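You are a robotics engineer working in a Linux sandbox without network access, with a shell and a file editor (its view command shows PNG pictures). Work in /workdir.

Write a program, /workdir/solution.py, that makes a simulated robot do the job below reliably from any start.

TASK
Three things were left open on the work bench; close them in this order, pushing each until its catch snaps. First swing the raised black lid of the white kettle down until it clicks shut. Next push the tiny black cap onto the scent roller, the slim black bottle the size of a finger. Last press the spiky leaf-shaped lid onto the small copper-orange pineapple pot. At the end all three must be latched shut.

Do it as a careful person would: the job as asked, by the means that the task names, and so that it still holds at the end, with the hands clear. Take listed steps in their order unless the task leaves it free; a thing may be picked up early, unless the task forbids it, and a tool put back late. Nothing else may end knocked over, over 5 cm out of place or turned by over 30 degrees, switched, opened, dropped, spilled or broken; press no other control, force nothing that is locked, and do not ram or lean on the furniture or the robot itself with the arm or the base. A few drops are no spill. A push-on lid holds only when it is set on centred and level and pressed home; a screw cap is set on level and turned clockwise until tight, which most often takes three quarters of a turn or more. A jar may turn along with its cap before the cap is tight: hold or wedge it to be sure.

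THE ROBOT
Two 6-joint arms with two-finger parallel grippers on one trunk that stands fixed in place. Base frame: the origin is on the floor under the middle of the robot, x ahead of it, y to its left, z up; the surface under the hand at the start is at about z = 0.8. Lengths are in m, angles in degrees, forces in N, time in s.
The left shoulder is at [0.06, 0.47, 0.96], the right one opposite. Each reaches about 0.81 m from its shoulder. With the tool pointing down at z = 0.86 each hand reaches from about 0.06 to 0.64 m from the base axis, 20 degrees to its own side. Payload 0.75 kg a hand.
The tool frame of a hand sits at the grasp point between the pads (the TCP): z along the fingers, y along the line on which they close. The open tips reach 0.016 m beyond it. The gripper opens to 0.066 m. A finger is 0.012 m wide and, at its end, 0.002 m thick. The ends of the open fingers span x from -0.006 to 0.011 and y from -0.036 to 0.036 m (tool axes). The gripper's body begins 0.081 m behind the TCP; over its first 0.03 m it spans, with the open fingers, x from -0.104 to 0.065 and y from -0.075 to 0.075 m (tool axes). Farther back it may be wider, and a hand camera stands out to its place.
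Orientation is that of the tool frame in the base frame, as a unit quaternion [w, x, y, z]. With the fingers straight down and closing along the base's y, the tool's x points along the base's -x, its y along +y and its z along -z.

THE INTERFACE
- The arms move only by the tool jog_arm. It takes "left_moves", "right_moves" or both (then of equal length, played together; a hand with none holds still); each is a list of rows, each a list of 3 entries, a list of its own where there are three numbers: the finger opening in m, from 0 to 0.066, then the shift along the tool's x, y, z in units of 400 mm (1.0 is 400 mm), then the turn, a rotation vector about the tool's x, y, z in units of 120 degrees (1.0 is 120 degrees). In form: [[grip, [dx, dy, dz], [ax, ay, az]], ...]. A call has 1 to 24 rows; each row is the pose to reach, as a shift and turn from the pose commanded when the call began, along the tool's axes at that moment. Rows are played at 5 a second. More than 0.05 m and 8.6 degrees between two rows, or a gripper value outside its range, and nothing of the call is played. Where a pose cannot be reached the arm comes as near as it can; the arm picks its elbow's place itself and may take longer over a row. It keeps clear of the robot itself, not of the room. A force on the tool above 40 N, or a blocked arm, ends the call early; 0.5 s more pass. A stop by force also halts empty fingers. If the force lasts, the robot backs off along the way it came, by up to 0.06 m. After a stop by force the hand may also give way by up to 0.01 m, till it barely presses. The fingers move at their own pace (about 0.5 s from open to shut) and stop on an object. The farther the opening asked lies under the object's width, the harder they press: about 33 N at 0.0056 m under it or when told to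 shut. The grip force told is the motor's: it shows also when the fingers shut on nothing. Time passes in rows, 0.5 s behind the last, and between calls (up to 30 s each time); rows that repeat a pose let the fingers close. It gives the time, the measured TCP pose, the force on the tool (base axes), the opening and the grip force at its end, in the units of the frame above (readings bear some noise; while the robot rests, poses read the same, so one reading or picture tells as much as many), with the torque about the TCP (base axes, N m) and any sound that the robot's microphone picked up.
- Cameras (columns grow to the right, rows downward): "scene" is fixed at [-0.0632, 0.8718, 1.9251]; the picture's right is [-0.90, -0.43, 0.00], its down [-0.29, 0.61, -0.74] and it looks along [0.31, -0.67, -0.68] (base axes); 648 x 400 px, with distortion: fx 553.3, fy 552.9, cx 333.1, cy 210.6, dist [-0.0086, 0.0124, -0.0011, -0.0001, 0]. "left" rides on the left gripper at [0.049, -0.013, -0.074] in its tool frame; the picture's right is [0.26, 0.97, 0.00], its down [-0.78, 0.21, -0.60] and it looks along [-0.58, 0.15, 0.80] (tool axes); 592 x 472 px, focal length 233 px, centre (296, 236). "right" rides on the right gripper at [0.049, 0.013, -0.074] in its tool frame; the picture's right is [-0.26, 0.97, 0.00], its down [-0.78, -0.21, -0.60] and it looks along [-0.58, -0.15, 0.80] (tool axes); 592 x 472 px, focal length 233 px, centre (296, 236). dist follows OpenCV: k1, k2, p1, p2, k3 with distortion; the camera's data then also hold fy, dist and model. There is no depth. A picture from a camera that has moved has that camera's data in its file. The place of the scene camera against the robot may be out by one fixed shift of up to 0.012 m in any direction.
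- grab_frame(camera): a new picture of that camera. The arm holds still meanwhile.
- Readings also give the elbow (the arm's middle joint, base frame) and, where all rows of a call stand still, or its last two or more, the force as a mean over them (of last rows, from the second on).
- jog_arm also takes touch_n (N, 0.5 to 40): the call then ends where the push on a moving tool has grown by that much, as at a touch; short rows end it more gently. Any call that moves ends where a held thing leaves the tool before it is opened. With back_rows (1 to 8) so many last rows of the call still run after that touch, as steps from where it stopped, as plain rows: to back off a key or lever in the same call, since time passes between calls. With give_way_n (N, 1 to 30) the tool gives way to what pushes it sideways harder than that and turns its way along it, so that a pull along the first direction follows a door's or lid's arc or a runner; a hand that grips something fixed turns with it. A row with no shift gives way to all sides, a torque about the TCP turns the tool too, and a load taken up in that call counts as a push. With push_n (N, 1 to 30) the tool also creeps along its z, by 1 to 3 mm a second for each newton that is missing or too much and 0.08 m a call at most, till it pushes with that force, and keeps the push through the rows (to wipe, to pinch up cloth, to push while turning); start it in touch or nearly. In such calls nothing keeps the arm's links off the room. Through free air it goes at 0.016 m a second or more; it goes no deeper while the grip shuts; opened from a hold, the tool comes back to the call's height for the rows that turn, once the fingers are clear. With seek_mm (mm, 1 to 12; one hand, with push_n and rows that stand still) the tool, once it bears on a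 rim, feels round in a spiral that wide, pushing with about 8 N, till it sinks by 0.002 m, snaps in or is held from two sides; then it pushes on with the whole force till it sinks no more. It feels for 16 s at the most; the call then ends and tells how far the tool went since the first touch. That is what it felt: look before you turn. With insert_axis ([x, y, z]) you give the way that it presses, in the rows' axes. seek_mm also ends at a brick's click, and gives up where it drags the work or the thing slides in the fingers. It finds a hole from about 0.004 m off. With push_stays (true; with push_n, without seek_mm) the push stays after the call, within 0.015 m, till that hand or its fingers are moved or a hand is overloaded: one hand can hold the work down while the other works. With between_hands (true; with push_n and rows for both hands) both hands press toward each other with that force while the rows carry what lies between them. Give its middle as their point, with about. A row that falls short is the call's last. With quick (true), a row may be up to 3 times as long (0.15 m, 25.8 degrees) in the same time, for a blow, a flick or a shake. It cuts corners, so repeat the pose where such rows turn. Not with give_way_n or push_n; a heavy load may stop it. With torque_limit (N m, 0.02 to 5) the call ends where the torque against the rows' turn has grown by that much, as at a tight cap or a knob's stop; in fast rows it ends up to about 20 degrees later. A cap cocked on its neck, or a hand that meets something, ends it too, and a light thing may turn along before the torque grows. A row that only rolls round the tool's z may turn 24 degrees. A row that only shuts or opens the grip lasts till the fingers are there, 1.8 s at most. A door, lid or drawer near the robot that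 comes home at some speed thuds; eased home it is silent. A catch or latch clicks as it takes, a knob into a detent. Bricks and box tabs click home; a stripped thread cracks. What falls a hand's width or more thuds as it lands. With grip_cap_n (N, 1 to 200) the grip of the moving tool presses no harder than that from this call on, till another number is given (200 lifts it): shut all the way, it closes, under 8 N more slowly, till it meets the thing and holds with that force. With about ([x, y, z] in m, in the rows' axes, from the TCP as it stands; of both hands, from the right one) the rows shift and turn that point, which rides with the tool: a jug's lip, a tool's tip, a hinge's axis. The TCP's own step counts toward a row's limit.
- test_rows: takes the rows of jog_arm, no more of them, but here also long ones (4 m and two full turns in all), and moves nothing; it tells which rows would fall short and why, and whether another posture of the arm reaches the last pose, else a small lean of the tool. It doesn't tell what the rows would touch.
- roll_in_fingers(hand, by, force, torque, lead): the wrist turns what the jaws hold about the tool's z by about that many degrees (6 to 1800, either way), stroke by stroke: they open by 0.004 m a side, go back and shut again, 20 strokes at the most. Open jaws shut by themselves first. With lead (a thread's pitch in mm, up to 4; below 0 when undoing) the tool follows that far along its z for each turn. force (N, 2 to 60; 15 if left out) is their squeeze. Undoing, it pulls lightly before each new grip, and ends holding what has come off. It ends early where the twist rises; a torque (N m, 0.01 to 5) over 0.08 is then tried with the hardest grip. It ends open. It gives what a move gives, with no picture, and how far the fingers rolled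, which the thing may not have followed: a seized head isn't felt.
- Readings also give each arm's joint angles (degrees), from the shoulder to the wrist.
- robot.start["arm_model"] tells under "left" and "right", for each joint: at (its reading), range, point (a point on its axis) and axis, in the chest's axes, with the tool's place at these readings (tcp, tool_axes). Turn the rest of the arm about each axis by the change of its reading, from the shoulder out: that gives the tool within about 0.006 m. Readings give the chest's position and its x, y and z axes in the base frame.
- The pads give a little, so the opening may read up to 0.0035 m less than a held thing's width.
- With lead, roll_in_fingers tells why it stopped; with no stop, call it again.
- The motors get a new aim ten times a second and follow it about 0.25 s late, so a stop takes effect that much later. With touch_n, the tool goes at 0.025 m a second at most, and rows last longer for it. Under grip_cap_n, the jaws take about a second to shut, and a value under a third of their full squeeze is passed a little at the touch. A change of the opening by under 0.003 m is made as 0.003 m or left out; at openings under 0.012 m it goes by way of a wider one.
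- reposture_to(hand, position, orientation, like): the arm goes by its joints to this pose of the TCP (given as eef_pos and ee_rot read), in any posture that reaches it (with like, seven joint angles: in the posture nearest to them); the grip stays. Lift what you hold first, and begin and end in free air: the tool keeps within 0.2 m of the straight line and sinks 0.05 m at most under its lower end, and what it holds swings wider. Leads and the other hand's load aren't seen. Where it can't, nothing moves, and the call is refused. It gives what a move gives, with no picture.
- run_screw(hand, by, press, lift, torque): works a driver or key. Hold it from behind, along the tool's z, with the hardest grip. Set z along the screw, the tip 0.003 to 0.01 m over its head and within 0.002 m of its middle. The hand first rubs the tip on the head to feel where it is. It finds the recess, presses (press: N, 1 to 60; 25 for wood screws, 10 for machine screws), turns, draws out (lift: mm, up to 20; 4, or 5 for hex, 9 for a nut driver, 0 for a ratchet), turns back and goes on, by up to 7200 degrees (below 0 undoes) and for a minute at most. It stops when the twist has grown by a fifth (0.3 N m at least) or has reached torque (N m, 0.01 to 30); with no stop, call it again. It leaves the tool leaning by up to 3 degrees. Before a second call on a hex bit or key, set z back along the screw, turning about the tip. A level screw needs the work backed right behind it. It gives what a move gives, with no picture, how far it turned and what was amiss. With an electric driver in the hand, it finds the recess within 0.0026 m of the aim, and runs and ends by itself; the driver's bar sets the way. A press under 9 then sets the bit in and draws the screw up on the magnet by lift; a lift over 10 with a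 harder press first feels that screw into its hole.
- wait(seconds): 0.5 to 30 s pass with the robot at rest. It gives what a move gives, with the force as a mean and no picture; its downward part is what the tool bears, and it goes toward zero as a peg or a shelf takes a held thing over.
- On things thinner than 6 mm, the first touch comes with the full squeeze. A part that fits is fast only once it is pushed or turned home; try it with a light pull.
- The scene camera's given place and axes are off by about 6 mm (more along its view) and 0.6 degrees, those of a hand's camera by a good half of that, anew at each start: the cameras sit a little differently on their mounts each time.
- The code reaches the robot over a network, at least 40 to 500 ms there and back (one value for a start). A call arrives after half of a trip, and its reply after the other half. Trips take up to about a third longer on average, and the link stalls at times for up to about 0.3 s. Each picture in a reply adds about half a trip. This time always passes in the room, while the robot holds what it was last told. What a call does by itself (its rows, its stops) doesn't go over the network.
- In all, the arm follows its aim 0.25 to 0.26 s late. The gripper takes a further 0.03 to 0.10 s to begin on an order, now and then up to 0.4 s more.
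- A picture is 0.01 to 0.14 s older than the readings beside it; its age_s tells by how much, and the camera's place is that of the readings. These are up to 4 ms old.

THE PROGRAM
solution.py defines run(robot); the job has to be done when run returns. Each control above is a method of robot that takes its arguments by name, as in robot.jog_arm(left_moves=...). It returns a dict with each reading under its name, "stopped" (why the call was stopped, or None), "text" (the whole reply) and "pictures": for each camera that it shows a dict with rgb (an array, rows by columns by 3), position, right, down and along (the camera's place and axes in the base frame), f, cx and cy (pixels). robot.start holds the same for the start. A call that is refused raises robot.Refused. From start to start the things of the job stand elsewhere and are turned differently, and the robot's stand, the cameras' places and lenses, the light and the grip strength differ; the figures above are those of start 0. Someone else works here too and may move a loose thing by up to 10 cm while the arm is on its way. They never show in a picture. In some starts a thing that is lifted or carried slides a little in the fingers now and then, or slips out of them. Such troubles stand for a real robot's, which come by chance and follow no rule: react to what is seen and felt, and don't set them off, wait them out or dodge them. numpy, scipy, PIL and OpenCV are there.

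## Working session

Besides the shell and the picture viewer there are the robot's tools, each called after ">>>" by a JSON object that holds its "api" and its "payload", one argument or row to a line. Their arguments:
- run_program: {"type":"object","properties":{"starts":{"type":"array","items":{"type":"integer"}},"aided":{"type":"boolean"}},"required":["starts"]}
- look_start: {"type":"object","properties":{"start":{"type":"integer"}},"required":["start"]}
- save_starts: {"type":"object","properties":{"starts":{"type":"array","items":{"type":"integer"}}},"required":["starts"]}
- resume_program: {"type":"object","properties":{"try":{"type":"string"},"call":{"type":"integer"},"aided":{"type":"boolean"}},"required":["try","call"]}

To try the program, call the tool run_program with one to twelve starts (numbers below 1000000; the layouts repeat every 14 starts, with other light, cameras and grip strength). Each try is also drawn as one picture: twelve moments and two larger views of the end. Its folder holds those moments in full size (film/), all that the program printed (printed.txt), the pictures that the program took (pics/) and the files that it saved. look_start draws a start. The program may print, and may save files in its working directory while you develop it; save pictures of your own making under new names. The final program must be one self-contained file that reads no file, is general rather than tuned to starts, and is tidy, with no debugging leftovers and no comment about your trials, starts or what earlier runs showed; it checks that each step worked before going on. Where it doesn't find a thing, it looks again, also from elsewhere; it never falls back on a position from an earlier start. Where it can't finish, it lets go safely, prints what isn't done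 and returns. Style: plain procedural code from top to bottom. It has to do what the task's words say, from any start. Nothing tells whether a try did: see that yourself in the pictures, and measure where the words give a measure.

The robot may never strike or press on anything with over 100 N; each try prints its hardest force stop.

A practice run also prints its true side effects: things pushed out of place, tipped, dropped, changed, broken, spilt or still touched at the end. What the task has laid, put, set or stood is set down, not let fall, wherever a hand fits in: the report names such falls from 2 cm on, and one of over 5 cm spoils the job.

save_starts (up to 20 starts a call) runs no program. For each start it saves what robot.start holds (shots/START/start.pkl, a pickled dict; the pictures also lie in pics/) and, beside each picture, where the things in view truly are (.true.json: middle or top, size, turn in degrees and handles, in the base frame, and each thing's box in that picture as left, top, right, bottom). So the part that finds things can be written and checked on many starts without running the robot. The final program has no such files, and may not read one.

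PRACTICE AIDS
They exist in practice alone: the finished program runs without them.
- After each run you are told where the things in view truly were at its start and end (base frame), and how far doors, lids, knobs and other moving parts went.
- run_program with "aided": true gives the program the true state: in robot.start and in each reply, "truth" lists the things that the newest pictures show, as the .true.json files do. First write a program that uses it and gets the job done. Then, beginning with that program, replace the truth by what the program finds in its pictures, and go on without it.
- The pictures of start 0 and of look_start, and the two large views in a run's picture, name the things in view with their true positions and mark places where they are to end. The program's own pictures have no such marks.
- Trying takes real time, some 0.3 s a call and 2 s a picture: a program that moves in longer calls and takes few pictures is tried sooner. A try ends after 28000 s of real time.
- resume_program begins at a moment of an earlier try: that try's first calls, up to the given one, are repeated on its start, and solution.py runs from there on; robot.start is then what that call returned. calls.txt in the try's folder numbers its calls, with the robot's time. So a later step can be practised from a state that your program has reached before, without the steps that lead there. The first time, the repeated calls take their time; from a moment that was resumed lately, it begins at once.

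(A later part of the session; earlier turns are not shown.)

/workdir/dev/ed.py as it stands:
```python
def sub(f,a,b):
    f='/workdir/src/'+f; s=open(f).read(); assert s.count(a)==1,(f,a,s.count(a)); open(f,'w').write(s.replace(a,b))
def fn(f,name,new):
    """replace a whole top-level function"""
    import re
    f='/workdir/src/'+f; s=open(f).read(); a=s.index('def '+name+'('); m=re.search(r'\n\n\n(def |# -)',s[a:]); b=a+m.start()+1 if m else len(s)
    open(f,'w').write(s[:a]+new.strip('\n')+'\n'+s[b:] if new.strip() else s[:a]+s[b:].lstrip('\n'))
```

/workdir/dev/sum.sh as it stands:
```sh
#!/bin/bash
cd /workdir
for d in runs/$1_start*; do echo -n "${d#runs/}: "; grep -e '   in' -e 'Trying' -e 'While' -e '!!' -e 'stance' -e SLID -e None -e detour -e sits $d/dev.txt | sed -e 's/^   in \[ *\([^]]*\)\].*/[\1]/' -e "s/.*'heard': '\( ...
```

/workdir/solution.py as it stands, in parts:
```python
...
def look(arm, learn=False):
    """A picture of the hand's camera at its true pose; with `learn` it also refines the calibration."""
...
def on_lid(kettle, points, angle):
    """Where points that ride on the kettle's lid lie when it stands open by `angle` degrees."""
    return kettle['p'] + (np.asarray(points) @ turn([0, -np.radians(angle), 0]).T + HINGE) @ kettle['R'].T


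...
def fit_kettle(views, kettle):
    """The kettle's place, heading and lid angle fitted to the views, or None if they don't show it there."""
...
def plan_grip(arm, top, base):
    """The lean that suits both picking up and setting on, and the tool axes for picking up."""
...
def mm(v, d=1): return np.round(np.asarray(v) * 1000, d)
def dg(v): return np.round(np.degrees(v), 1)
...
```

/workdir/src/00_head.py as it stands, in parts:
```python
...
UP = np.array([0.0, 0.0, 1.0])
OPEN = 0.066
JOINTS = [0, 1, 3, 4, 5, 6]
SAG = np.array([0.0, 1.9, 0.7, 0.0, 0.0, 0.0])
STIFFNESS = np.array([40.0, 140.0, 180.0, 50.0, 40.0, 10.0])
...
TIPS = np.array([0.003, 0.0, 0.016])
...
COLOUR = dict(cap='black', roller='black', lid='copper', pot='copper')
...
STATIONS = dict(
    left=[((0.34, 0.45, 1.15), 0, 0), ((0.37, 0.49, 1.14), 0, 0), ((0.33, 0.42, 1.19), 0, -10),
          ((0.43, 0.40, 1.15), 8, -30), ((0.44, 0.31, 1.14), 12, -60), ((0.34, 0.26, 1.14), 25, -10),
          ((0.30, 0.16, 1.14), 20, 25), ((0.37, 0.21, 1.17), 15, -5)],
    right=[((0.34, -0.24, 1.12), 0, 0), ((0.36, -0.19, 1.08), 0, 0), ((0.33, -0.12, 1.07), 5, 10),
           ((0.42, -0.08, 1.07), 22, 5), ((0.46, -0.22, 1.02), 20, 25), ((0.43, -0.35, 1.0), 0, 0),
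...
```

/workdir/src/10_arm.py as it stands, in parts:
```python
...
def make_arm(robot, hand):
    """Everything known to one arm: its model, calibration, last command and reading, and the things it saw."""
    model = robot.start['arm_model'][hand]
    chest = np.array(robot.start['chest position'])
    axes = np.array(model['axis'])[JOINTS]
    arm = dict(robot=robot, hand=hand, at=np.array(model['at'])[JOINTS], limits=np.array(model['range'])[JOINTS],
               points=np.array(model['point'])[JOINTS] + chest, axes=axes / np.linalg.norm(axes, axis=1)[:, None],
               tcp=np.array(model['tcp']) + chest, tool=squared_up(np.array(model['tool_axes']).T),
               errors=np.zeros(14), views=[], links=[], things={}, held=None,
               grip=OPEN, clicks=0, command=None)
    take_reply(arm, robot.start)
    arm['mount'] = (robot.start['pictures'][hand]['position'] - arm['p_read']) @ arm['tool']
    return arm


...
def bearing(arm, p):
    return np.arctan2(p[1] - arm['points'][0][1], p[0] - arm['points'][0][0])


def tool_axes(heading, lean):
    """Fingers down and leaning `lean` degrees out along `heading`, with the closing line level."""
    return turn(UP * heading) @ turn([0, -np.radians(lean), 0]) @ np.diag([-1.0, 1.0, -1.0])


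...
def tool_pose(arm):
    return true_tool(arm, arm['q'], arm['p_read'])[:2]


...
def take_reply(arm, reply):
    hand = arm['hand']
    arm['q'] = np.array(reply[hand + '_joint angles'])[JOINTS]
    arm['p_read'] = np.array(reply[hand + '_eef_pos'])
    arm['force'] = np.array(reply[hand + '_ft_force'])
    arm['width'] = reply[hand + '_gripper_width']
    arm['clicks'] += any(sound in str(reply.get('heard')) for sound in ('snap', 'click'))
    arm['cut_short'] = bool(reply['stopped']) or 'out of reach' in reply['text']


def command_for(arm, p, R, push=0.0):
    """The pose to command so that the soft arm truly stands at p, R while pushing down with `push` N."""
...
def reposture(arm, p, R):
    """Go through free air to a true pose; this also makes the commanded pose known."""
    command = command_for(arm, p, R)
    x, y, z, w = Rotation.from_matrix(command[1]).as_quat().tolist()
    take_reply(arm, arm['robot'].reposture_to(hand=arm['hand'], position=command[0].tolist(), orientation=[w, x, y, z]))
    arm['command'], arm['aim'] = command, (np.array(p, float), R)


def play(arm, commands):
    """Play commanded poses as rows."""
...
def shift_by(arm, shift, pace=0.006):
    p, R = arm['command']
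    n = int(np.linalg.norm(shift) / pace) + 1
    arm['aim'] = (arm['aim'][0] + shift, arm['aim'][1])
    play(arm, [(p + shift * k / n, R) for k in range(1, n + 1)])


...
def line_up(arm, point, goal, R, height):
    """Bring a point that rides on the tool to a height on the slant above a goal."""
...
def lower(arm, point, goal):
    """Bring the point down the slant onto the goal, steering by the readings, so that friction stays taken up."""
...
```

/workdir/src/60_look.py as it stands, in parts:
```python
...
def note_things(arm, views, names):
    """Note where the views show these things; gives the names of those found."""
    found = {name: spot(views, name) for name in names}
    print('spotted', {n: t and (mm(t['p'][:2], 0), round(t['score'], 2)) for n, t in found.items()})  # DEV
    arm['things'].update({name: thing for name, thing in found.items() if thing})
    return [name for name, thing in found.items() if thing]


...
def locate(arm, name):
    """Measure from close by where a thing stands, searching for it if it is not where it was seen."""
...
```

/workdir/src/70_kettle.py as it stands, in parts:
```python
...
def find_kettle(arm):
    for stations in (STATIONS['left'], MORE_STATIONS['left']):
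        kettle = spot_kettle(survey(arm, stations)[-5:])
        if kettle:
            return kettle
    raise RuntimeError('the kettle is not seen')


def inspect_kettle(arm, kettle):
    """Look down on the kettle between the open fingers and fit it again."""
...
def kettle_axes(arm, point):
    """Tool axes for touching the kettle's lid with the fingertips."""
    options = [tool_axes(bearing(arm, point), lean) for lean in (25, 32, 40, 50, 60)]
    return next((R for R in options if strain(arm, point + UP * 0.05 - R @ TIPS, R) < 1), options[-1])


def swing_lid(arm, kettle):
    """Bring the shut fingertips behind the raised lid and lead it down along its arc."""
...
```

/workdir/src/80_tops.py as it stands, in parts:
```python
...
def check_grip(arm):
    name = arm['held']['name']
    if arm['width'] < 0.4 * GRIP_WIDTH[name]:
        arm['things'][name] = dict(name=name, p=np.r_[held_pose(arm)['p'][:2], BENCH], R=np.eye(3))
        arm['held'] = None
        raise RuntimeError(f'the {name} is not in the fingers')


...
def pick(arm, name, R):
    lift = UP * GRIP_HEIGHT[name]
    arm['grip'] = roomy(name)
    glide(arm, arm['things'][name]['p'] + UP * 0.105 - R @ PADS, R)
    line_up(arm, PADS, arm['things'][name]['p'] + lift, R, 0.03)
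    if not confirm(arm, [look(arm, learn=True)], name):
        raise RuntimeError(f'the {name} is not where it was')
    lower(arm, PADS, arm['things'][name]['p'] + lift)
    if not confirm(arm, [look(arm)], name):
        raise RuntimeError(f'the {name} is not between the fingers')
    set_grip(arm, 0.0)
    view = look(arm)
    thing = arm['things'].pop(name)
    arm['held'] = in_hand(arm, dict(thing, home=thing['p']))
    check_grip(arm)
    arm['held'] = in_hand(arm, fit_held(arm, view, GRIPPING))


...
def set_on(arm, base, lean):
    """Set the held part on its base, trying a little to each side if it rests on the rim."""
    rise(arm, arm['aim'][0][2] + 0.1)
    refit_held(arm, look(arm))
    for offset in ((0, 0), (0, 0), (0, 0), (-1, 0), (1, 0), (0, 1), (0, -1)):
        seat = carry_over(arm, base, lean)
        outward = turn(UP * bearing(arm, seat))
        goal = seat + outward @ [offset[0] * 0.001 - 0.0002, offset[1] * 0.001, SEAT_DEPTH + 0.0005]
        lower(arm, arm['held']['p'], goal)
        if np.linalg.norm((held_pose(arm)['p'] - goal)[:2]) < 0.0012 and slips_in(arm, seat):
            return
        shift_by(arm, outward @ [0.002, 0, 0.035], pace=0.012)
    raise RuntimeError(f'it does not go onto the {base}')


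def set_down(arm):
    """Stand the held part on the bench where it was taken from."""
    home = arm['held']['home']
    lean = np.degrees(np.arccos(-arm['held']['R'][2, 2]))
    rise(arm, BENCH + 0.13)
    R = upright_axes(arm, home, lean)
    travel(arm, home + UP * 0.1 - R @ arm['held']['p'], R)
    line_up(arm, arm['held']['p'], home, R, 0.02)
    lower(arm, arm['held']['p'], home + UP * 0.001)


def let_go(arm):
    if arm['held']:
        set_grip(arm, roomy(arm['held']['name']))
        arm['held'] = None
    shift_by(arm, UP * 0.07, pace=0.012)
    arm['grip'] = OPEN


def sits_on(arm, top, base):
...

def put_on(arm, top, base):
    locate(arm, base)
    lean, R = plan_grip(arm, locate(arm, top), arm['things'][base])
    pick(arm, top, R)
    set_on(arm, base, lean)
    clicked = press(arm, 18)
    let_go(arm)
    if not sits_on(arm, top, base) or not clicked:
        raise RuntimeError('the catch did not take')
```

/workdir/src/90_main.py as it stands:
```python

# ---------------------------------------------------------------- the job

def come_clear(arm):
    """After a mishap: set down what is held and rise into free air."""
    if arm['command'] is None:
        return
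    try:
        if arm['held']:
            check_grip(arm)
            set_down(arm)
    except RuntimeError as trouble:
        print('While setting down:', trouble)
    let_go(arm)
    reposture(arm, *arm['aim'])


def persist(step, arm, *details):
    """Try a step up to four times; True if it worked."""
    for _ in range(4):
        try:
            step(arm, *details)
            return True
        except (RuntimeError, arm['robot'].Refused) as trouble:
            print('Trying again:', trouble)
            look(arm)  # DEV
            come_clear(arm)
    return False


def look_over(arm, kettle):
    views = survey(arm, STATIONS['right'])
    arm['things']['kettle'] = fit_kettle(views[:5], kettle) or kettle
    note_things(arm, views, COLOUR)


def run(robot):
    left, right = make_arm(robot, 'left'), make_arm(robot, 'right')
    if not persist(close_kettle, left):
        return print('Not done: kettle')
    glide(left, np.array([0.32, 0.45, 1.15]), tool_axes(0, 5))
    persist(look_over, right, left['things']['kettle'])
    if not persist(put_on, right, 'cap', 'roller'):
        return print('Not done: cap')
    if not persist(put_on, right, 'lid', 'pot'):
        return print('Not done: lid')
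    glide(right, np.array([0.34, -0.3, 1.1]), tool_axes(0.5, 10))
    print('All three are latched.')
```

View /workdir/v/a.png

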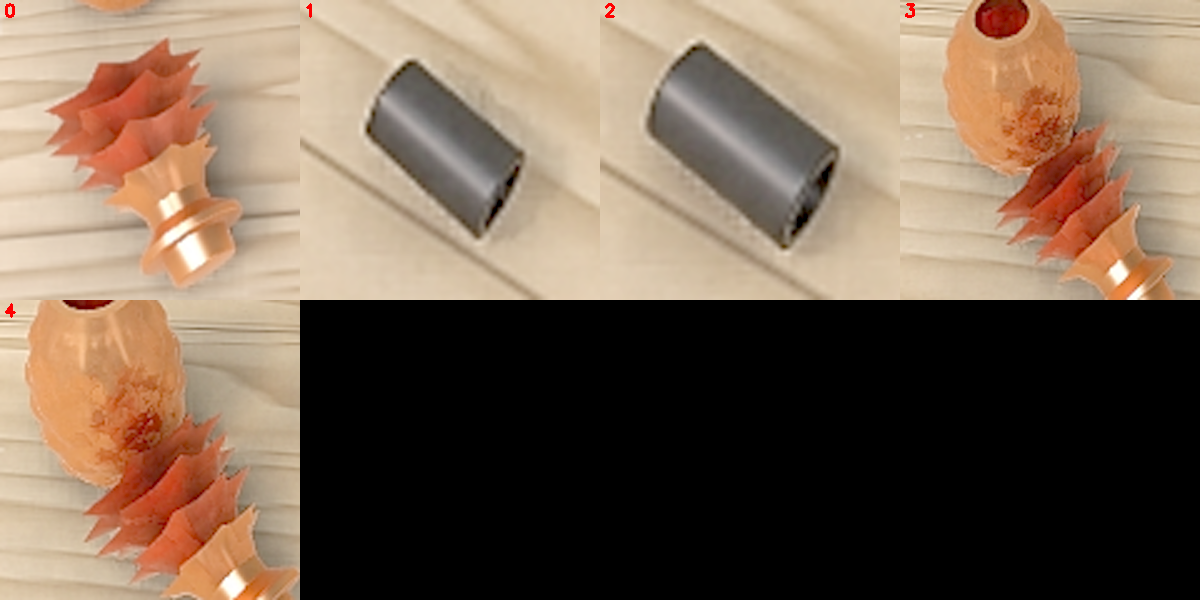

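```bash
cd /workdir/dev; for d in ../runs/01[56]*; do grep -A1 heard $d/dev.txt | grep push | awk '{printf "%s/",$2} END{printf " "}'; done; echo; python - <<'E'
from ed import *
sub('00_head.py',"OPEN = 0.066\n","OPEN = 0.066\nHARDEST_PUSH = 24\n")
fn('10_arm.py','press','''
def press(arm):
    """Push straight down, harder and harder, till a catch has been heard."""
    p, R = arm['command']
    p0, R0 = command_for(arm, *arm['aim'])
    for force in range(3, HARDEST_PUSH + 1, 3):
        pushes = [command_for(arm, *arm['aim'], force + more) for more in (-3, -1.5, 0, 0, 0, 0, -3)]
        play(arm, [(p + p1 - p0, R1 @ R0.T @ R) for p1, R1 in pushes])
        print('   push', force, mm(tool_pose(arm)[0] - arm['aim'][0]), arm['force'])  # DEV
        if arm['clicked']:
            break
    play(arm, [(p, R)])
''')
sub('10_arm.py',"clicks=0","clicked=False")
sub('10_arm.py',"arm['clicks'] += any(","arm['clicked'] |= any(")
fn('70_kettle.py','close_kettle','''
def press_lid(arm, kettle):
    """Press on the front of the lowered lid with the shut fingertips."""
    front = on_lid(kettle, [0.092, 0.022, 0.014], 0)
    arm['grip'] = 0.0
    line_up(arm, TIPS, front, kettle_axes(arm, front), 0.02)
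    lower(arm, TIPS, front)
    press(arm)
    shift_by(arm, UP * 0.07, pace=0.015)


def close_kettle(arm):
    kettle = inspect_kettle(arm, find_kettle(arm))
    if kettle['angle'] > 15:
        swing_lid(arm, kettle)
        kettle = inspect_kettle(arm, dict(kettle, angle=3.0))
    if kettle['angle'] > 15:
        raise RuntimeError('the lid did not come down')
    press_lid(arm, kettle)
    after = inspect_kettle(arm, kettle)
    if after['angle'] > (15 if arm['clicked'] else kettle['angle'] - 1.8):
        raise RuntimeError('the catch did not take')
    arm['things']['kettle'] = after
''')
sub('80_tops.py',"offset[1] * 0.001, SEAT","offset[1] * 0.001 - 0.0002, SEAT")
sub('80_tops.py',"[0.002, 0, 0.035]","[0.002, 0, 0.065]")
fn('80_tops.py','put_on','''
def put_on(arm, top, base):
    if top in arm['touched'] and sits_on(arm, top, base):
        pick(arm, top, plan_grip(arm, arm['things'][top], arm['things'][base])[1])
    else:
        locate(arm, base)
        lean, R = plan_grip(arm, locate(arm, top), arm['things'][base])
        pick(arm, top, R)
        set_on(arm, base, lean)
    press(arm)
    let_go(arm)
    if not sits_on(arm, top, base) or not arm['clicked']:
        raise RuntimeError('the catch did not take')
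''')
sub('80_tops.py',"    thing = arm['things'].pop(name)\n","    arm['touched'].add(name)\n    thing = arm['things'].pop(name)\n")
sub('10_arm.py',"things={}, held=None,","things={}, held=None, touched=set(),")
open('../src/90_main.py','w').write('''

# ---------------------------------------------------------------- the job

def come_clear(arm):
    """After a mishap: set down what is held, rise into free air and make the commanded pose known again."""
    for move in (set_down, let_go, lambda arm: reposture(arm, *arm['aim'])):
        try:
            move(arm)
        except (RuntimeError, arm['robot'].Refused) as trouble:
            print('While coming clear:', trouble)


def persist(step, arm, *details):
    """Try a step up to four times; True if it worked."""
    arm['clicked'] = False
    for _ in range(4):
        try:
            step(arm, *details)
            return True
        except (RuntimeError, arm['robot'].Refused) as trouble:
            print('Mishap:', trouble)
            look(arm)  # DEV
        if arm['command'] is not None:
            come_clear(arm)
    return False


def look_over(arm, kettle):
    views = survey(arm, STATIONS['right'])
    arm['things']['kettle'] = fit_kettle(views[:5], kettle) or kettle
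    note_things(arm, views, COLOUR)


def park(arm):
    go_to_station(arm, *STATIONS[arm['hand']][0])


def run(robot):
    left, right = make_arm(robot, 'left'), make_arm(robot, 'right')
    kettle_shut = persist(close_kettle, left)
    persist(park, left)
    roller_shut = (kettle_shut and persist(look_over, right, left['things']['kettle'])
                   and persist(put_on, right, 'cap', 'roller'))
    pot_shut = roller_shut and persist(put_on, right, 'lid', 'pot')
    persist(park, right)
    shut = {'the kettle': kettle_shut, 'the scent roller': roller_shut, 'the pineapple pot': pot_shut}
    still_open = [name for name in shut if not shut[name]]
    print('Not latched shut: ' + ', '.join(still_open) if still_open else 'All three are latched shut.')
''')
sub('80_tops.py','''    home = arm['held']['home']
''','''    if not arm['held']:
        return
    check_grip(arm)
    home = arm['held']['home']
''')
fn('60_look.py','survey','''
def go_to_station(arm, p, lean, swing):
    move = reposture if arm['command'] is None else travel
    move(arm, np.array(p), tool_axes(bearing(arm, p) + np.radians(swing), lean))


def survey(arm, stations):
    views = []
    for station in stations:
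        go_to_station(arm, *station)
        views.append(look(arm, learn=True))
    print('calibration', dg(arm['errors'][:8]), mm(arm['errors'][8:11]), len(arm['views']))  # DEV
    return views
''')
E
cd ..; sed -i "s/-e 'Trying'/-e 'Mishap'/" dev/sum.sh; ./build.sh; cp solution.py /tmp/sol17.py
```

```text
3/9/3/ 9/9/3/ 3/9/6/ 9/9/6/ 6/9/6/ 9/12/6/ 9/12/6/ 9/12/6/ 6/6/6/ 6/12/6/ 6/6/3/ 6/9/6/ 6/9/3/ 6/6/6/ 9/12/3/ 6/6/6/ 9/9/3/ 6/9/3/ 6/6/6/ 6/12/3/ 9/6/3/ 
1228 solution.py
```

>>> {"api": "run_program", "payload": {
  "starts": [100,101,102,103,104,105,106,107,108,109,110,111]
}}

```text
start 100: the program ran to its end; ended at 165 s after 136 calls; force stops 0; side effects: none; picture: runs/017_start100/film.png
truly, at the start (base frame, m): kettle lid middle [0.397, 0.129, 1.056], turned to 81.9 degrees (shut 0.0, open 82.0); scent roller middle [0.341, -0.113, 0.824], turned 92.0 degrees; pineapple pot middle [0.564, -0.354, 0.833], turned 173.0 degrees; roller cap middle [0.4, -0.17, 0.81], turned 0.0 degrees; pineapple lid middle [0.47, -0.39, 0.823], turned 0.0 degrees; kettle switch middle [0.395, 0.227, 0.822], turned to -0.0 degrees (shut 0.0, open 14.0)
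truly, at the end (base frame, m): kettle lid middle [0.447, 0.129, 0.999], turned to -0.0 degrees (shut 0.0, open 82.0); scent roller middle [0.341, -0.113, 0.824], turned 92.0 degrees; pineapple pot middle [0.563, -0.355, 0.833], turned 173.0 degrees; roller cap middle [0.341, -0.113, 0.853], turned 10.0 degrees; pineapple lid middle [0.563, -0.355, 0.883], turned 1.0 degrees; kettle switch middle [0.395, 0.227, 0.822], turned to 0.0 degrees (shut 0.0, open 14.0); add key middle [0.531, -0.505, 0.859], slid to -0.0 (shut 0.0, open 0.002); start key middle [0.531, -0.545, 0.859], slid to -0.0 (shut 0.0, open 0.002); kettle middle [0.419, 0.13, 0.898], turned -180.0 degrees
truly, parts that move: kettle lid turns from 0 (shut) to 82 (open) degrees: 81.9 at the start, 0 to 81.9 on the way, -0 at the end; kettle switch turns from 0 (shut) to 14 (open) degrees: -0 at the start, -0 to -0 on the way, 0 at the end; add key slides from 0 (shut) to 2 (open) mm: -0 at the start, -0 to -0 on the way, -0 at the end; middle bench drawer slides from 0 (shut) to 360 (open) mm: 0 at the start, 0 to 0 on the way, 0 at the end; start key slides from 0 (shut) to 2 (open) mm: -0 at the start, -0 to -0 on the way, -0 at the end; mat spray trigger turns from 0 (shut) to 20 (open) degrees: -0 at the start, -0 to -0 on the way, -0 at the end; clear key slides from 0 (shut) to 2 (open) mm: -0 at the start, -0 to -0 on the way, -0 at the end
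All three are latched shut.

start 101: the program ran to its end; ended at 192 s after 136 calls; force stops 0; side effects: none; picture: runs/017_start101/film.png
truly, at the start (base frame, m): kettle lid middle [0.397, 0.129, 1.056], turned to 81.9 degrees (shut 0.0, open 82.0); scent roller middle [0.457, -0.239, 0.824], turned 79.0 degrees; pineapple pot middle [0.565, -0.34, 0.833], turned 0.0 degrees; pineapple lid middle [0.47, -0.39, 0.823], turned 0.0 degrees; roller cap middle [0.4, -0.17, 0.81], turned 0.0 degrees; kettle switch middle [0.395, 0.227, 0.822], turned to -0.0 degrees (shut 0.0, open 14.0); add key middle [0.531, -0.505, 0.859], slid to -0.0 (shut 0.0, open 0.002)
truly, at the end (base frame, m): kettle lid middle [0.447, 0.129, 0.999], turned to -0.0 degrees (shut 0.0, open 82.0); scent roller middle [0.455, -0.239, 0.824], turned 80.0 degrees; pineapple pot middle [0.565, -0.339, 0.833], turned 1.0 degrees; roller cap middle [0.455, -0.239, 0.853], turned -12.0 degrees; pineapple lid middle [0.565, -0.339, 0.883], turned 1.0 degrees; kettle switch middle [0.395, 0.227, 0.822], turned to 0.0 degrees (shut 0.0, open 14.0); add key middle [0.531, -0.505, 0.859], slid to -0.0 (shut 0.0, open 0.002); kettle middle [0.419, 0.13, 0.898], turned -180.0 degrees; start key middle [0.531, -0.545, 0.859], slid to -0.0 (shut 0.0, open 0.002); hold timer middle [0.525, -0.545, 0.829], turned -90.0 degrees
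truly, parts that move: kettle lid turns from 0 (shut) to 82 (open) degrees: 81.9 at the start, -0 to 81.9 on the way, -0 at the end; kettle switch turns from 0 (shut) to 14 (open) degrees: -0 at the start, -0 to -0 on the way, 0 at the end; add key slides from 0 (shut) to 2 (open) mm: -0 at the start, -0 to -0 on the way, -0 at the end; start key slides from 0 (shut) to 2 (open) mm: -0 at the start, -0 to -0 on the way, -0 at the end; mat spray trigger turns from 0 (shut) to 20 (open) degrees: -0 at the start, -0 to -0 on the way, -0 at the end; clear key slides from 0 (shut) to 2 (open) mm: -0 at the start, -0 to -0 on the way, -0 at the end
All three are latched shut.

start 102: the program ran to its end; ended at 224 s after 135 calls; force stops 0; side effects: none; picture: runs/017_start102/film.png
truly, at the start (base frame, m): kettle lid middle [0.397, 0.129, 1.056], turned to 81.9 degrees (shut 0.0, open 82.0); scent roller middle [0.378, -0.141, 0.824], turned 139.0 degrees; pineapple pot middle [0.548, -0.314, 0.833], turned 55.0 degrees; roller cap middle [0.4, -0.17, 0.81], turned 0.0 degrees; pineapple lid middle [0.47, -0.39, 0.823], turned 0.0 degrees; kettle switch middle [0.395, 0.227, 0.822], turned to -0.0 degrees (shut 0.0, open 14.0)
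truly, at the end (base frame, m): kettle lid middle [0.447, 0.129, 0.999], turned to -0.0 degrees (shut 0.0, open 82.0); scent roller middle [0.378, -0.141, 0.824], turned 139.0 degrees; pineapple pot middle [0.548, -0.314, 0.833], turned 55.0 degrees; roller cap middle [0.378, -0.141, 0.853], turned -66.0 degrees; pineapple lid middle [0.548, -0.314, 0.883], turned 7.0 degrees; kettle switch middle [0.395, 0.227, 0.822], turned to 0.0 degrees (shut 0.0, open 14.0); add key middle [0.531, -0.505, 0.859], slid to -0.0 (shut 0.0, open 0.002); kettle middle [0.419, 0.13, 0.898], turned -180.0 degrees; start key middle [0.531, -0.545, 0.859], slid to -0.0 (shut 0.0, open 0.002)
truly, parts that move: kettle lid turns from 0 (shut) to 82 (open) degrees: 81.9 at the start, -0 to 81.9 on the way, -0 at the end; kettle switch turns from 0 (shut) to 14 (open) degrees: -0 at the start, -0 to -0 on the way, 0 at the end; add key slides from 0 (shut) to 2 (open) mm: -0 at the start, -0 to -0 on the way, -0 at the end; start key slides from 0 (shut) to 2 (open) mm: -0 at the start, -0 to -0 on the way, -0 at the end; middle bench drawer slides from 0 (shut) to 360 (open) mm: 0 at the start, 0 to 0 on the way, 0 at the end; mat spray trigger turns from 0 (shut) to 20 (open) degrees: -0 at the start, -0 to -0 on the way, -0 at the end; clear key slides from 0 (shut) to 2 (open) mm: -0 at the start, -0 to -0 on the way, -0 at the end
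All three are latched shut.

start 103: the program ran to its end; ended at 193 s after 145 calls; force stops 0; side effects: none; picture: runs/017_start103/film.png
truly, at the start (base frame, m): kettle lid middle [0.397, 0.129, 1.056], turned to 81.9 degrees (shut 0.0, open 82.0); scent roller middle [0.346, -0.065, 0.824], turned -116.0 degrees; pineapple pot middle [0.544, -0.363, 0.833], turned 29.0 degrees; roller cap middle [0.4, -0.17, 0.81], turned 0.0 degrees; kettle switch middle [0.395, 0.227, 0.822], turned to -0.0 degrees (shut 0.0, open 14.0); pineapple lid middle [0.47, -0.39, 0.823], turned 0.0 degrees
truly, at the end (base frame, m): kettle lid middle [0.447, 0.129, 0.999], turned to -0.0 degrees (shut 0.0, open 82.0); scent roller middle [0.346, -0.063, 0.824], turned -116.0 degrees; pineapple pot middle [0.628, -0.387, 0.833], turned 51.0 degrees; roller cap middle [0.346, -0.063, 0.853], turned 13.0 degrees; pineapple lid middle [0.628, -0.387, 0.883], turned -5.0 degrees; kettle switch middle [0.395, 0.227, 0.822], turned to 0.0 degrees (shut 0.0, open 14.0); add key middle [0.531, -0.505, 0.859], slid to -0.0 (shut 0.0, open 0.002); start key middle [0.531, -0.545, 0.859], slid to -0.0 (shut 0.0, open 0.002); kettle middle [0.419, 0.13, 0.898], turned -180.0 degrees; hold timer middle [0.525, -0.545, 0.829], turned -90.0 degrees
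truly, parts that move: kettle lid turns from 0 (shut) to 82 (open) degrees: 81.9 at the start, -0 to 81.9 on the way, -0 at the end; kettle switch turns from 0 (shut) to 14 (open) degrees: -0 at the start, -0 to -0 on the way, 0 at the end; add key slides from 0 (shut) to 2 (open) mm: -0 at the start, -0 to -0 on the way, -0 at the end; mat spray trigger turns from 0 (shut) to 20 (open) degrees: -0 at the start, -0 to -0 on the way, -0 at the end; start key slides from 0 (shut) to 2 (open) mm: -0 at the start, -0 to -0 on the way, -0 at the end; clear key slides from 0 (shut) to 2 (open) mm: -0 at the start, -0 to -0 on the way, -0 at the end
All three are latched shut.

start 104: the program ran to its end; ended at 261 s after 202 calls; force stops 1, the hardest at 40 N; side effects: oil roller/cap tipped; picture: runs/017_start104/film.png
truly, at the start (base frame, m): kettle lid middle [0.397, 0.129, 1.056], turned to 81.9 degrees (shut 0.0, open 82.0); scent roller middle [0.404, -0.094, 0.824], turned -80.0 degrees; pineapple pot middle [0.54, -0.266, 0.833], turned -36.0 degrees; roller cap middle [0.4, -0.17, 0.81], turned 0.0 degrees; pineapple lid middle [0.47, -0.39, 0.823], turned 0.0 degrees; kettle switch middle [0.395, 0.227, 0.822], turned to -0.0 degrees (shut 0.0, open 14.0)
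truly, at the end (base frame, m): kettle lid middle [0.447, 0.129, 0.999], turned to -0.0 degrees (shut 0.0, open 82.0); scent roller middle [0.403, -0.095, 0.824], turned -80.0 degrees; pineapple pot middle [0.54, -0.266, 0.833], turned -36.0 degrees; roller cap middle [0.413, -0.158, 0.807], turned -49.0 degrees; pineapple lid middle [0.47, -0.39, 0.823], turned 0.0 degrees; kettle switch middle [0.395, 0.227, 0.822], turned to 0.0 degrees (shut 0.0, open 14.0); add key middle [0.531, -0.505, 0.859], slid to -0.0 (shut 0.0, open 0.002); kettle middle [0.419, 0.13, 0.898], turned -180.0 degrees; start key middle [0.531, -0.545, 0.859], slid to -0.0 (shut 0.0, open 0.002)
truly, parts that move: kettle lid turns from 0 (shut) to 82 (open) degrees: 81.9 at the start, -0 to 81.9 on the way, -0 at the end; kettle switch turns from 0 (shut) to 14 (open) degrees: -0 at the start, -0 to -0 on the way, 0 at the end; add key slides from 0 (shut) to 2 (open) mm: -0 at the start, -0 to -0 on the way, -0 at the end; start key slides from 0 (shut) to 2 (open) mm: -0 at the start, -0 to -0 on the way, -0 at the end; clear key slides from 0 (shut) to 2 (open) mm: -0 at the start, -0 to -0 on the way, -0 at the end; mat spray trigger turns from 0 (shut) to 20 (open) degrees: -0 at the start, -0 to -0 on the way, -0 at the end
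Not latched shut: the scent roller, the pineapple pot

start 105: the program ran to its end; ended at 187 s after 143 calls; force stops 0; side effects: none; picture: runs/017_start105/film.png
truly, at the start (base frame, m): kettle lid middle [0.397, 0.079, 1.056], turned to 81.9 degrees (shut 0.0, open 82.0); scent roller middle [0.447, -0.278, 0.824], turned -179.0 degrees; pineapple pot middle [0.513, -0.29, 0.833], turned -40.0 degrees; roller cap middle [0.4, -0.22, 0.81], turned 0.0 degrees; pineapple lid middle [0.47, -0.44, 0.823], turned 0.0 degrees
truly, at the end (base frame, m): kettle lid middle [0.447, 0.079, 0.999], turned to -0.0 degrees (shut 0.0, open 82.0); scent roller middle [0.445, -0.278, 0.824], turned -178.0 degrees; pineapple pot middle [0.572, -0.231, 0.833], turned -42.0 degrees; roller cap middle [0.445, -0.278, 0.853], turned -9.0 degrees; pineapple lid middle [0.572, -0.231, 0.883], turned 20.0 degrees; kettle middle [0.419, 0.08, 0.898], turned 180.0 degrees; kettle switch middle [0.395, 0.177, 0.822], turned to 0.0 degrees (shut 0.0, open 14.0); add key middle [0.531, -0.555, 0.859], slid to -0.0 (shut 0.0, open 0.002)
truly, parts that move: kettle lid turns from 0 (shut) to 82 (open) degrees: 81.9 at the start, -0 to 81.9 on the way, -0 at the end; kettle switch turns from 0 (shut) to 14 (open) degrees: -0 at the start, -0 to -0 on the way, 0 at the end; mat spray trigger turns from 0 (shut) to 20 (open) degrees: -0 at the start, -0 to -0 on the way, -0 at the end; add key slides from 0 (shut) to 2 (open) mm: -0 at the start, -0 to -0 on the way, -0 at the end; start key slides from 0 (shut) to 2 (open) mm: -0 at the start, -0 to -0 on the way, -0 at the end; clear key slides from 0 (shut) to 2 (open) mm: -0 at the start, -0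 to -0 on the way, -0 at the end
All three are latched shut.

start 106: the program ran to its end; ended at 281 s after 215 calls; force stops 0; side effects: oil roller tipped; oil roller/cap tipped; oil roller was pushed out of place; picture: runs/017_start106/film.png
truly, at the start (base frame, m): kettle lid middle [0.397, 0.079, 1.056], turned to 81.9 degrees (shut 0.0, open 82.0); scent roller middle [0.482, -0.183, 0.824], turned -174.0 degrees; pineapple pot middle [0.506, -0.337, 0.833], turned 94.0 degrees; roller cap middle [0.4, -0.22, 0.81], turned 0.0 degrees; pineapple lid middle [0.47, -0.44, 0.823], turned 0.0 degrees
truly, at the end (base frame, m): kettle lid middle [0.447, 0.079, 0.999], turned to -0.0 degrees (shut 0.0, open 82.0); scent roller middle [0.485, -0.181, 0.807], turned 124.0 degrees; pineapple pot middle [0.506, -0.337, 0.833], turned 94.0 degrees; roller cap middle [0.452, -0.2, 0.807], turned 88.0 degrees; pineapple lid middle [0.47, -0.44, 0.823], turned 0.0 degrees; kettle middle [0.419, 0.08, 0.898], turned -180.0 degrees; kettle switch middle [0.395, 0.177, 0.822], turned to 0.0 degrees (shut 0.0, open 14.0)
truly, parts that move: kettle lid turns from 0 (shut) to 82 (open) degrees: 81.9 at the start, -0 to 81.9 on the way, -0 at the end; kettle switch turns from 0 (shut) to 14 (open) degrees: -0 at the start, -0 to -0 on the way, 0 at the end; add key slides from 0 (shut) to 2 (open) mm: -0 at the start, -0 to -0 on the way, -0 at the end; middle bench drawer slides from 0 (shut) to 360 (open) mm: 0 at the start, 0 to 0 on the way, 0 at the end; start key slides from 0 (shut) to 2 (open) mm: -0 at the start, -0 to -0 on the way, -0 at the end; mat spray trigger turns from 0 (shut) to 20 (open) degrees: -0 at the start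, -0 to -0 on the way, -0 at the end; clear key slides from 0 (shut) to 2 (open) mm: -0 at the start, -0 to -0 on the way, -0 at the end
Not latched shut: the scent roller, the pineapple pot

start 107: the program ran to its end; ended at 210 s after 137 calls; force stops 0; side effects: none; picture: runs/017_start107/film.png
truly, at the start (base frame, m): kettle lid middle [0.397, 0.129, 1.056], turned to 81.9 degrees (shut 0.0, open 82.0); scent roller middle [0.48, 0.018, 0.824], turned 26.0 degrees; pineapple pot middle [0.547, -0.218, 0.833], turned 26.0 degrees; roller cap middle [0.4, -0.17, 0.81], turned 0.0 degrees; kettle middle [0.419, 0.13, 0.898], turned -180.0 degrees; kettle switch middle [0.395, 0.227, 0.822], turned to -0.0 degrees (shut 0.0, open 14.0)
truly, at the end (base frame, m): kettle lid middle [0.447, 0.129, 0.999], turned to -0.0 degrees (shut 0.0, open 82.0); scent roller middle [0.48, 0.02, 0.824], turned 26.0 degrees; pineapple pot middle [0.547, -0.217, 0.833], turned 26.0 degrees; pineapple lid middle [0.547, -0.217, 0.883], turned 16.0 degrees; roller cap middle [0.48, 0.02, 0.853], turned 18.0 degrees; kettle switch middle [0.395, 0.227, 0.822], turned to 0.0 degrees (shut 0.0, open 14.0); add key middle [0.531, -0.505, 0.859], slid to -0.0 (shut 0.0, open 0.002); kettle middle [0.419, 0.13, 0.898], turned -180.0 degrees
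truly, parts that move: kettle lid turns from 0 (shut) to 82 (open) degrees: 81.9 at the start, -0 to 81.9 on the way, -0 at the end; kettle switch turns from 0 (shut) to 14 (open) degrees: -0 at the start, -0 to -0 on the way, 0 at the end; add key slides from 0 (shut) to 2 (open) mm: -0 at the start, -0 to -0 on the way, -0 at the end; start key slides from 0 (shut) to 2 (open) mm: -0 at the start, -0 to -0 on the way, -0 at the end; clear key slides from 0 (shut) to 2 (open) mm: -0 at the start, -0 to -0 on the way, -0 at the end; mat spray trigger turns from 0 (shut) to 20 (open) degrees: -0 at the start, -0 to -0 on the way, -0 at the end
All three are latched shut.

start 108: the program ran to its end; ended at 227 s after 160 calls; force stops 0; side effects: none; picture: runs/017_start108/film.png
truly, at the start (base frame, m): kettle lid middle [0.397, 0.129, 1.056], turned to 81.9 degrees (shut 0.0, open 82.0); scent roller middle [0.415, -0.143, 0.824], turned -92.0 degrees; pineapple pot middle [0.596, -0.206, 0.833], turned 1.0 degrees; roller cap middle [0.4, -0.17, 0.81], turned 0.0 degrees; kettle switch middle [0.395, 0.227, 0.822], turned to -0.0 degrees (shut 0.0, open 14.0); kettle middle [0.419, 0.13, 0.898], turned -180.0 degrees
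truly, at the end (base frame, m): kettle lid middle [0.447, 0.13, 0.999], turned to -0.0 degrees (shut 0.0, open 82.0); scent roller middle [0.414, -0.143, 0.824], turned -92.0 degrees; pineapple pot middle [0.595, -0.206, 0.833], turned 1.0 degrees; roller cap middle [0.414, -0.143, 0.853], turned -9.0 degrees; pineapple lid middle [0.595, -0.206, 0.883], turned 15.0 degrees; kettle switch middle [0.394, 0.227, 0.822], turned to 0.0 degrees (shut 0.0, open 14.0); add key middle [0.531, -0.505, 0.859], slid to -0.0 (shut 0.0, open 0.002); kettle middle [0.419, 0.13, 0.898], turned -180.0 degrees; start key middle [0.531, -0.545, 0.859], slid to -0.0 (shut 0.0, open 0.002)
truly, parts that move: kettle lid turns from 0 (shut) to 82 (open) degrees: 81.9 at the start, -0 to 81.9 on the way, -0 at the end; kettle switch turns from 0 (shut) to 14 (open) degrees: -0 at the start, -0 to -0 on the way, 0 at the end; add key slides from 0 (shut) to 2 (open) mm: -0 at the start, -0 to -0 on the way, -0 at the end; start key slides from 0 (shut) to 2 (open) mm: -0 at the start, -0 to -0 on the way, -0 at the end; middle bench drawer slides from 0 (shut) to 360 (open) mm: 0 at the start, 0 to 0 on the way, 0 at the end; mat spray trigger turns from 0 (shut) to 20 (open) degrees: -0 at the start, -0 to -0 on the way, -0 at the end; clear key slides from 0 (shut) to 2 (open) mm: -0 at the start, -0 to -0 on the way, -0 at the end
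All three are latched shut.

start 109: the program ran to its end; ended at 216 s after 136 calls; force stops 0; side effects: none; picture: runs/017_start109/film.png
truly, at the start (base frame, m): kettle lid middle [0.397, 0.129, 1.056], turned to 81.9 degrees (shut 0.0, open 82.0); scent roller middle [0.342, -0.105, 0.824], turned -5.0 degrees; pineapple pot middle [0.479, -0.234, 0.833], turned 75.0 degrees; roller cap middle [0.4, -0.17, 0.81], turned 0.0 degrees; kettle switch middle [0.395, 0.227, 0.822], turned to -0.0 degrees (shut 0.0, open 14.0); pineapple lid middle [0.47, -0.39, 0.823], turned 0.0 degrees
truly, at the end (base frame, m): kettle lid middle [0.447, 0.129, 0.999], turned to -0.0 degrees (shut 0.0, open 82.0); scent roller middle [0.341, -0.106, 0.824], turned -6.0 degrees; pineapple pot middle [0.478, -0.234, 0.833], turned 75.0 degrees; pineapple lid middle [0.478, -0.234, 0.883], turned 18.0 degrees; roller cap middle [0.341, -0.106, 0.853], turned 10.0 degrees; kettle switch middle [0.395, 0.227, 0.822], turned to 0.0 degrees (shut 0.0, open 14.0); add key middle [0.531, -0.505, 0.859], slid to -0.0 (shut 0.0, open 0.002); kettle middle [0.419, 0.13, 0.898], turned -180.0 degrees; start key middle [0.531, -0.545, 0.859], slid to -0.0 (shut 0.0, open 0.002)
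truly, parts that move: kettle lid turns from 0 (shut) to 82 (open) degrees: 81.9 at the start, -0 to 81.9 on the way, -0 at the end; kettle switch turns from 0 (shut) to 14 (open) degrees: -0 at the start, -0 to -0 on the way, 0 at the end; add key slides from 0 (shut) to 2 (open) mm: -0 at the start, -0 to -0 on the way, -0 at the end; start key slides from 0 (shut) to 2 (open) mm: -0 at the start, -0 to -0 on the way, -0 at the end; clear key slides from 0 (shut) to 2 (open) mm: -0 at the start, -0 to -0 on the way, -0 at the end; mat spray trigger turns from 0 (shut) to 20 (open) degrees: -0 at the start, -0 to -0 on the way, -0 at the end
All three are latched shut.

start 110: the program ran to its end; ended at 174 s after 135 calls; force stops 0; side effects: none; picture: runs/017_start110/film.png
truly, at the start (base frame, m): kettle lid middle [0.397, 0.129, 1.056], turned to 81.9 degrees (shut 0.0, open 82.0); scent roller middle [0.367, -0.145, 0.824], turned -144.0 degrees; pineapple pot middle [0.616, -0.361, 0.833], turned -178.0 degrees; roller cap middle [0.4, -0.17, 0.81], turned 0.0 degrees; kettle switch middle [0.395, 0.227, 0.822], turned to -0.0 degrees (shut 0.0, open 14.0); pineapple lid middle [0.47, -0.39, 0.823], turned 0.0 degrees
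truly, at the end (base frame, m): kettle lid middle [0.447, 0.129, 0.999], turned to -0.0 degrees (shut 0.0, open 82.0); scent roller middle [0.365, -0.146, 0.824], turned -145.0 degrees; pineapple pot middle [0.616, -0.361, 0.833], turned -177.0 degrees; roller cap middle [0.365, -0.146, 0.853], turned -64.0 degrees; pineapple lid middle [0.616, -0.361, 0.883], turned -1.0 degrees; kettle switch middle [0.395, 0.227, 0.822], turned to 0.0 degrees (shut 0.0, open 14.0); add key middle [0.531, -0.505, 0.859], slid to -0.0 (shut 0.0, open 0.002); kettle middle [0.419, 0.13, 0.898], turned 180.0 degrees; start key middle [0.531, -0.545, 0.859], slid to -0.0 (shut 0.0, open 0.002)
truly, parts that move: kettle lid turns from 0 (shut) to 82 (open) degrees: 81.9 at the start, -0 to 81.9 on the way, -0 at the end; kettle switch turns from 0 (shut) to 14 (open) degrees: -0 at the start, -0 to -0 on the way, 0 at the end; add key slides from 0 (shut) to 2 (open) mm: -0 at the start, -0 to -0 on the way, -0 at the end; start key slides from 0 (shut) to 2 (open) mm: -0 at the start, -0 to -0 on the way, -0 at the end; mat spray trigger turns from 0 (shut) to 20 (open) degrees: -0 at the start, -0 to -0 on the way, -0 at the end; clear key slides from 0 (shut) to 2 (open) mm: -0 at the start, -0 to -0 on the way, -0 at the end
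All three are latched shut.

start 111: the program ran to its end; ended at 179 s after 135 calls; force stops 0; side effects: none; picture: runs/017_start111/film.png
truly, at the start (base frame, m): kettle lid middle [0.397, 0.129, 1.056], turned to 81.9 degrees (shut 0.0, open 82.0); scent roller middle [0.372, -0.107, 0.824], turned 99.0 degrees; pineapple pot middle [0.604, -0.221, 0.833], turned 109.0 degrees; roller cap middle [0.4, -0.17, 0.81], turned 0.0 degrees; kettle switch middle [0.395, 0.227, 0.822], turned to -0.0 degrees (shut 0.0, open 14.0); pineapple lid middle [0.47, -0.39, 0.823], turned 0.0 degrees
truly, at the end (base frame, m): kettle lid middle [0.447, 0.129, 0.999], turned to -0.0 degrees (shut 0.0, open 82.0); scent roller middle [0.372, -0.106, 0.824], turned 100.0 degrees; pineapple pot middle [0.604, -0.221, 0.833], turned 109.0 degrees; roller cap middle [0.372, -0.106, 0.853], turned 7.0 degrees; pineapple lid middle [0.604, -0.221, 0.883], turned 13.0 degrees; add key middle [0.531, -0.505, 0.859], slid to -0.0 (shut 0.0, open 0.002); kettle switch middle [0.395, 0.227, 0.822], turned to 0.0 degrees (shut 0.0, open 14.0); start key middle [0.531, -0.545, 0.859], slid to -0.0 (shut 0.0, open 0.002); kettle middle [0.419, 0.13, 0.898], turned -180.0 degrees; hold timer middle [0.525, -0.545, 0.829], turned -90.0 degrees
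truly, parts that move: kettle lid turns from 0 (shut) to 82 (open) degrees: 81.9 at the start, -0 to 81.9 on the way, -0 at the end; kettle switch turns from 0 (shut) to 14 (open) degrees: -0 at the start, -0 to -0 on the way, 0 at the end; add key slides from 0 (shut) to 2 (open) mm: -0 at the start, -0 to -0 on the way, -0 at the end; start key slides from 0 (shut) to 2 (open) mm: -0 at the start, -0 to -0 on the way, -0 at the end; mat spray trigger turns from 0 (shut) to 20 (open) degrees: -0 at the start, -0 to -0 on the way, -0 at the end; clear key slides from 0 (shut) to 2 (open) mm: -0 at the start, -0 to -0 on the way, -0 at the end
All three are latched shut.
```

```bash
cd /workdir; dev/sum.sh 017
```

```text
017_start100: click stance 0.0 [0.1 0.3 7.1] [0. 0.4 5.4] [0.2 0.5 3.5] [0.6 0.4 2.7] snap s[0.74] stance 0.0 [-0.4 -0.5 6.1] [-0.6 -0.4 4.4] [-0.7 -0.6 2.4] snap s[0.92 0. ] 
017_start101: click stance 0.0 [-0.4 -0.1 6.2] [-0.6 0. 5.1] [0.3 0. 4.6] [0.2 0.1 2.4] snap s[0.77] SLID [-8.3 0.1 5.9] [ 0.6 -12.6 2.3] stance 0.0 [0.3 0.3 7. ] [0.7 0.8 5.6] [0.4 0.7 3.4] [0.8 0.9 2.2] snap s[0.87 0.01] 
017_start102: click stance 0.1 [-0.2 0.2 6. ] [-0.4 0.4 4.8] [-0.4 0.3 2.7] snap s[0.75] stance 0.0 [0.3 0.2 6.4] [-0.3 0.1 4.4] [0.2 0.4 2. ] snap s[0.9 0. ] 
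017_start103: click stance 0.0 [0.7 0.2 7. ] [0.7 0. 4.8] [1.1 0.4 2.5] snap s[0.71] SLID [-3.1 -0.6 4. ] [ 1.8 -5.5 2.2] stance 0.0 stance 0.1 SLID [-0.5 -0.3 0.3] [ 0.1 -0.3 0. ] [-0.3 -0.3 6.9] [0.4 -0.4 4.4] [0.5 -0.2 3.2] snap s[0.92 0.02] 
017_start104: click stance 0.0 [0.6 0.1 7.1] [0.6 0.1 5.2] [0.7 0. 3.4] [-0. 0.2 1.6] !! 93 122.5 {'stopped': 'stopped in row 5 (right hand): the force on the tool passed its limit at 40 N (the readings are from after the stop); the commanded pose is now the measured one', 'stopped in row 5 (right hand)': 'the force on the tool passed its limit at 40 N (the readings are from after the stop); the commanded pose is now the measured one'} Mishap: the arm was stopped stance 0.0 s[0.26] {'cap': None} Mishap: the cap is not where it was s[0.27] Mishap: the cap is not between the fingers s[0.27] Mishap: the cap is not where it was 
017_start105: click stance 0.0 [-1.1 0. 5.7] [-1.7 0.3 4.2] [-1.9 0.5 2.6] snap s[0.72] stance 0.0 stance 0.0 [-0.9 0.5 5.9] [-0.7 0.3 3.4] [-0.2 0.8 2. ] snap s[0.93 0. ] 
017_start106: click stance 0.0 [-0.7 -0.3 5.7] [-0.8 -0.4 4.4] [-1.3 -0.2 2.5] s[0.31] Mishap: the catch did not take s[0.36] {'roller': None} {'roller': None} {'roller': None} {'roller': None} Mishap: the roller is not seen on the bench s[0.38] {'roller': None} {'roller': None} {'roller': None} {'roller': None} Mishap: the roller is not seen on the bench s[0.37] {'roller': None} {'roller': None} {'roller': None} {'roller': None} Mishap: the roller is not seen on the bench 
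017_start107: click stance 1.7 [-0.5 -0.5 6.3] [-0.4 -0.5 5. ] [-0.1 -0.1 3. ] snap s[0.81] stance 0.0 [-0.3 0.6 6.2] [0.3 0.6 5.8] [0.5 0.7 4. ] [0.1 1. 1.5] snap s[0.89 0. ] 
017_start108: click stance 0.0 [-1.1 -0.1 6.6] [-0.3 0. 6.1] [0.7 0.1 6.2] [1.9 0.3 6.1] [2.5 0.4 6. ] stance 0.0 stance 0.0 [-0.4 0.2 6.1] [-0. 0.3 5.7] [-0.2 0.3 3.3] [-0.3 0.3 1.7] snap s[0.76] stance 0.2 [-0.4 0.1 6.5] [-0.4 0.4 3.6] [0.1 0.7 2.4] snap s[0.86 0.14] 
017_start109: click stance 0.0 [-0.7 -0. 6.9] [-0.5 0.4 5.9] [-0.5 0.3 4. ] [-0.3 0.3 2.3] snap s[0.75] stance 0.0 [-0.3 -0.2 5.7] [-0.3 -0. 4.4] [0.4 0.1 3. ] snap s[0.89 0. ] 
017_start110: click stance 0.1 [-0.2 0.7 6.9] [-0.1 0.8 5.1] [0.1 0.7 2.8] snap s[0.76] SLID [ 0.2 0.3 -0.8] [-0.2 -0.3 -0. ] stance 0.0 [-0.4 -0.5 6.7] [-0.1 -0.1 4.3] [0.2 -0.2 2.7] snap s[0.92 0.02] 
017_start111: click stance 0.0 [0.2 -0.5 6.7] [0.6 -0.3 5.2] [0.2 -0.4 2.7] snap s[0.75] stance 0.5 [0.4 -0.8 7. ] [0.7 -0.7 4.6] [0.7 -0.9 2.8] snap s[0.91 0.14] 
```

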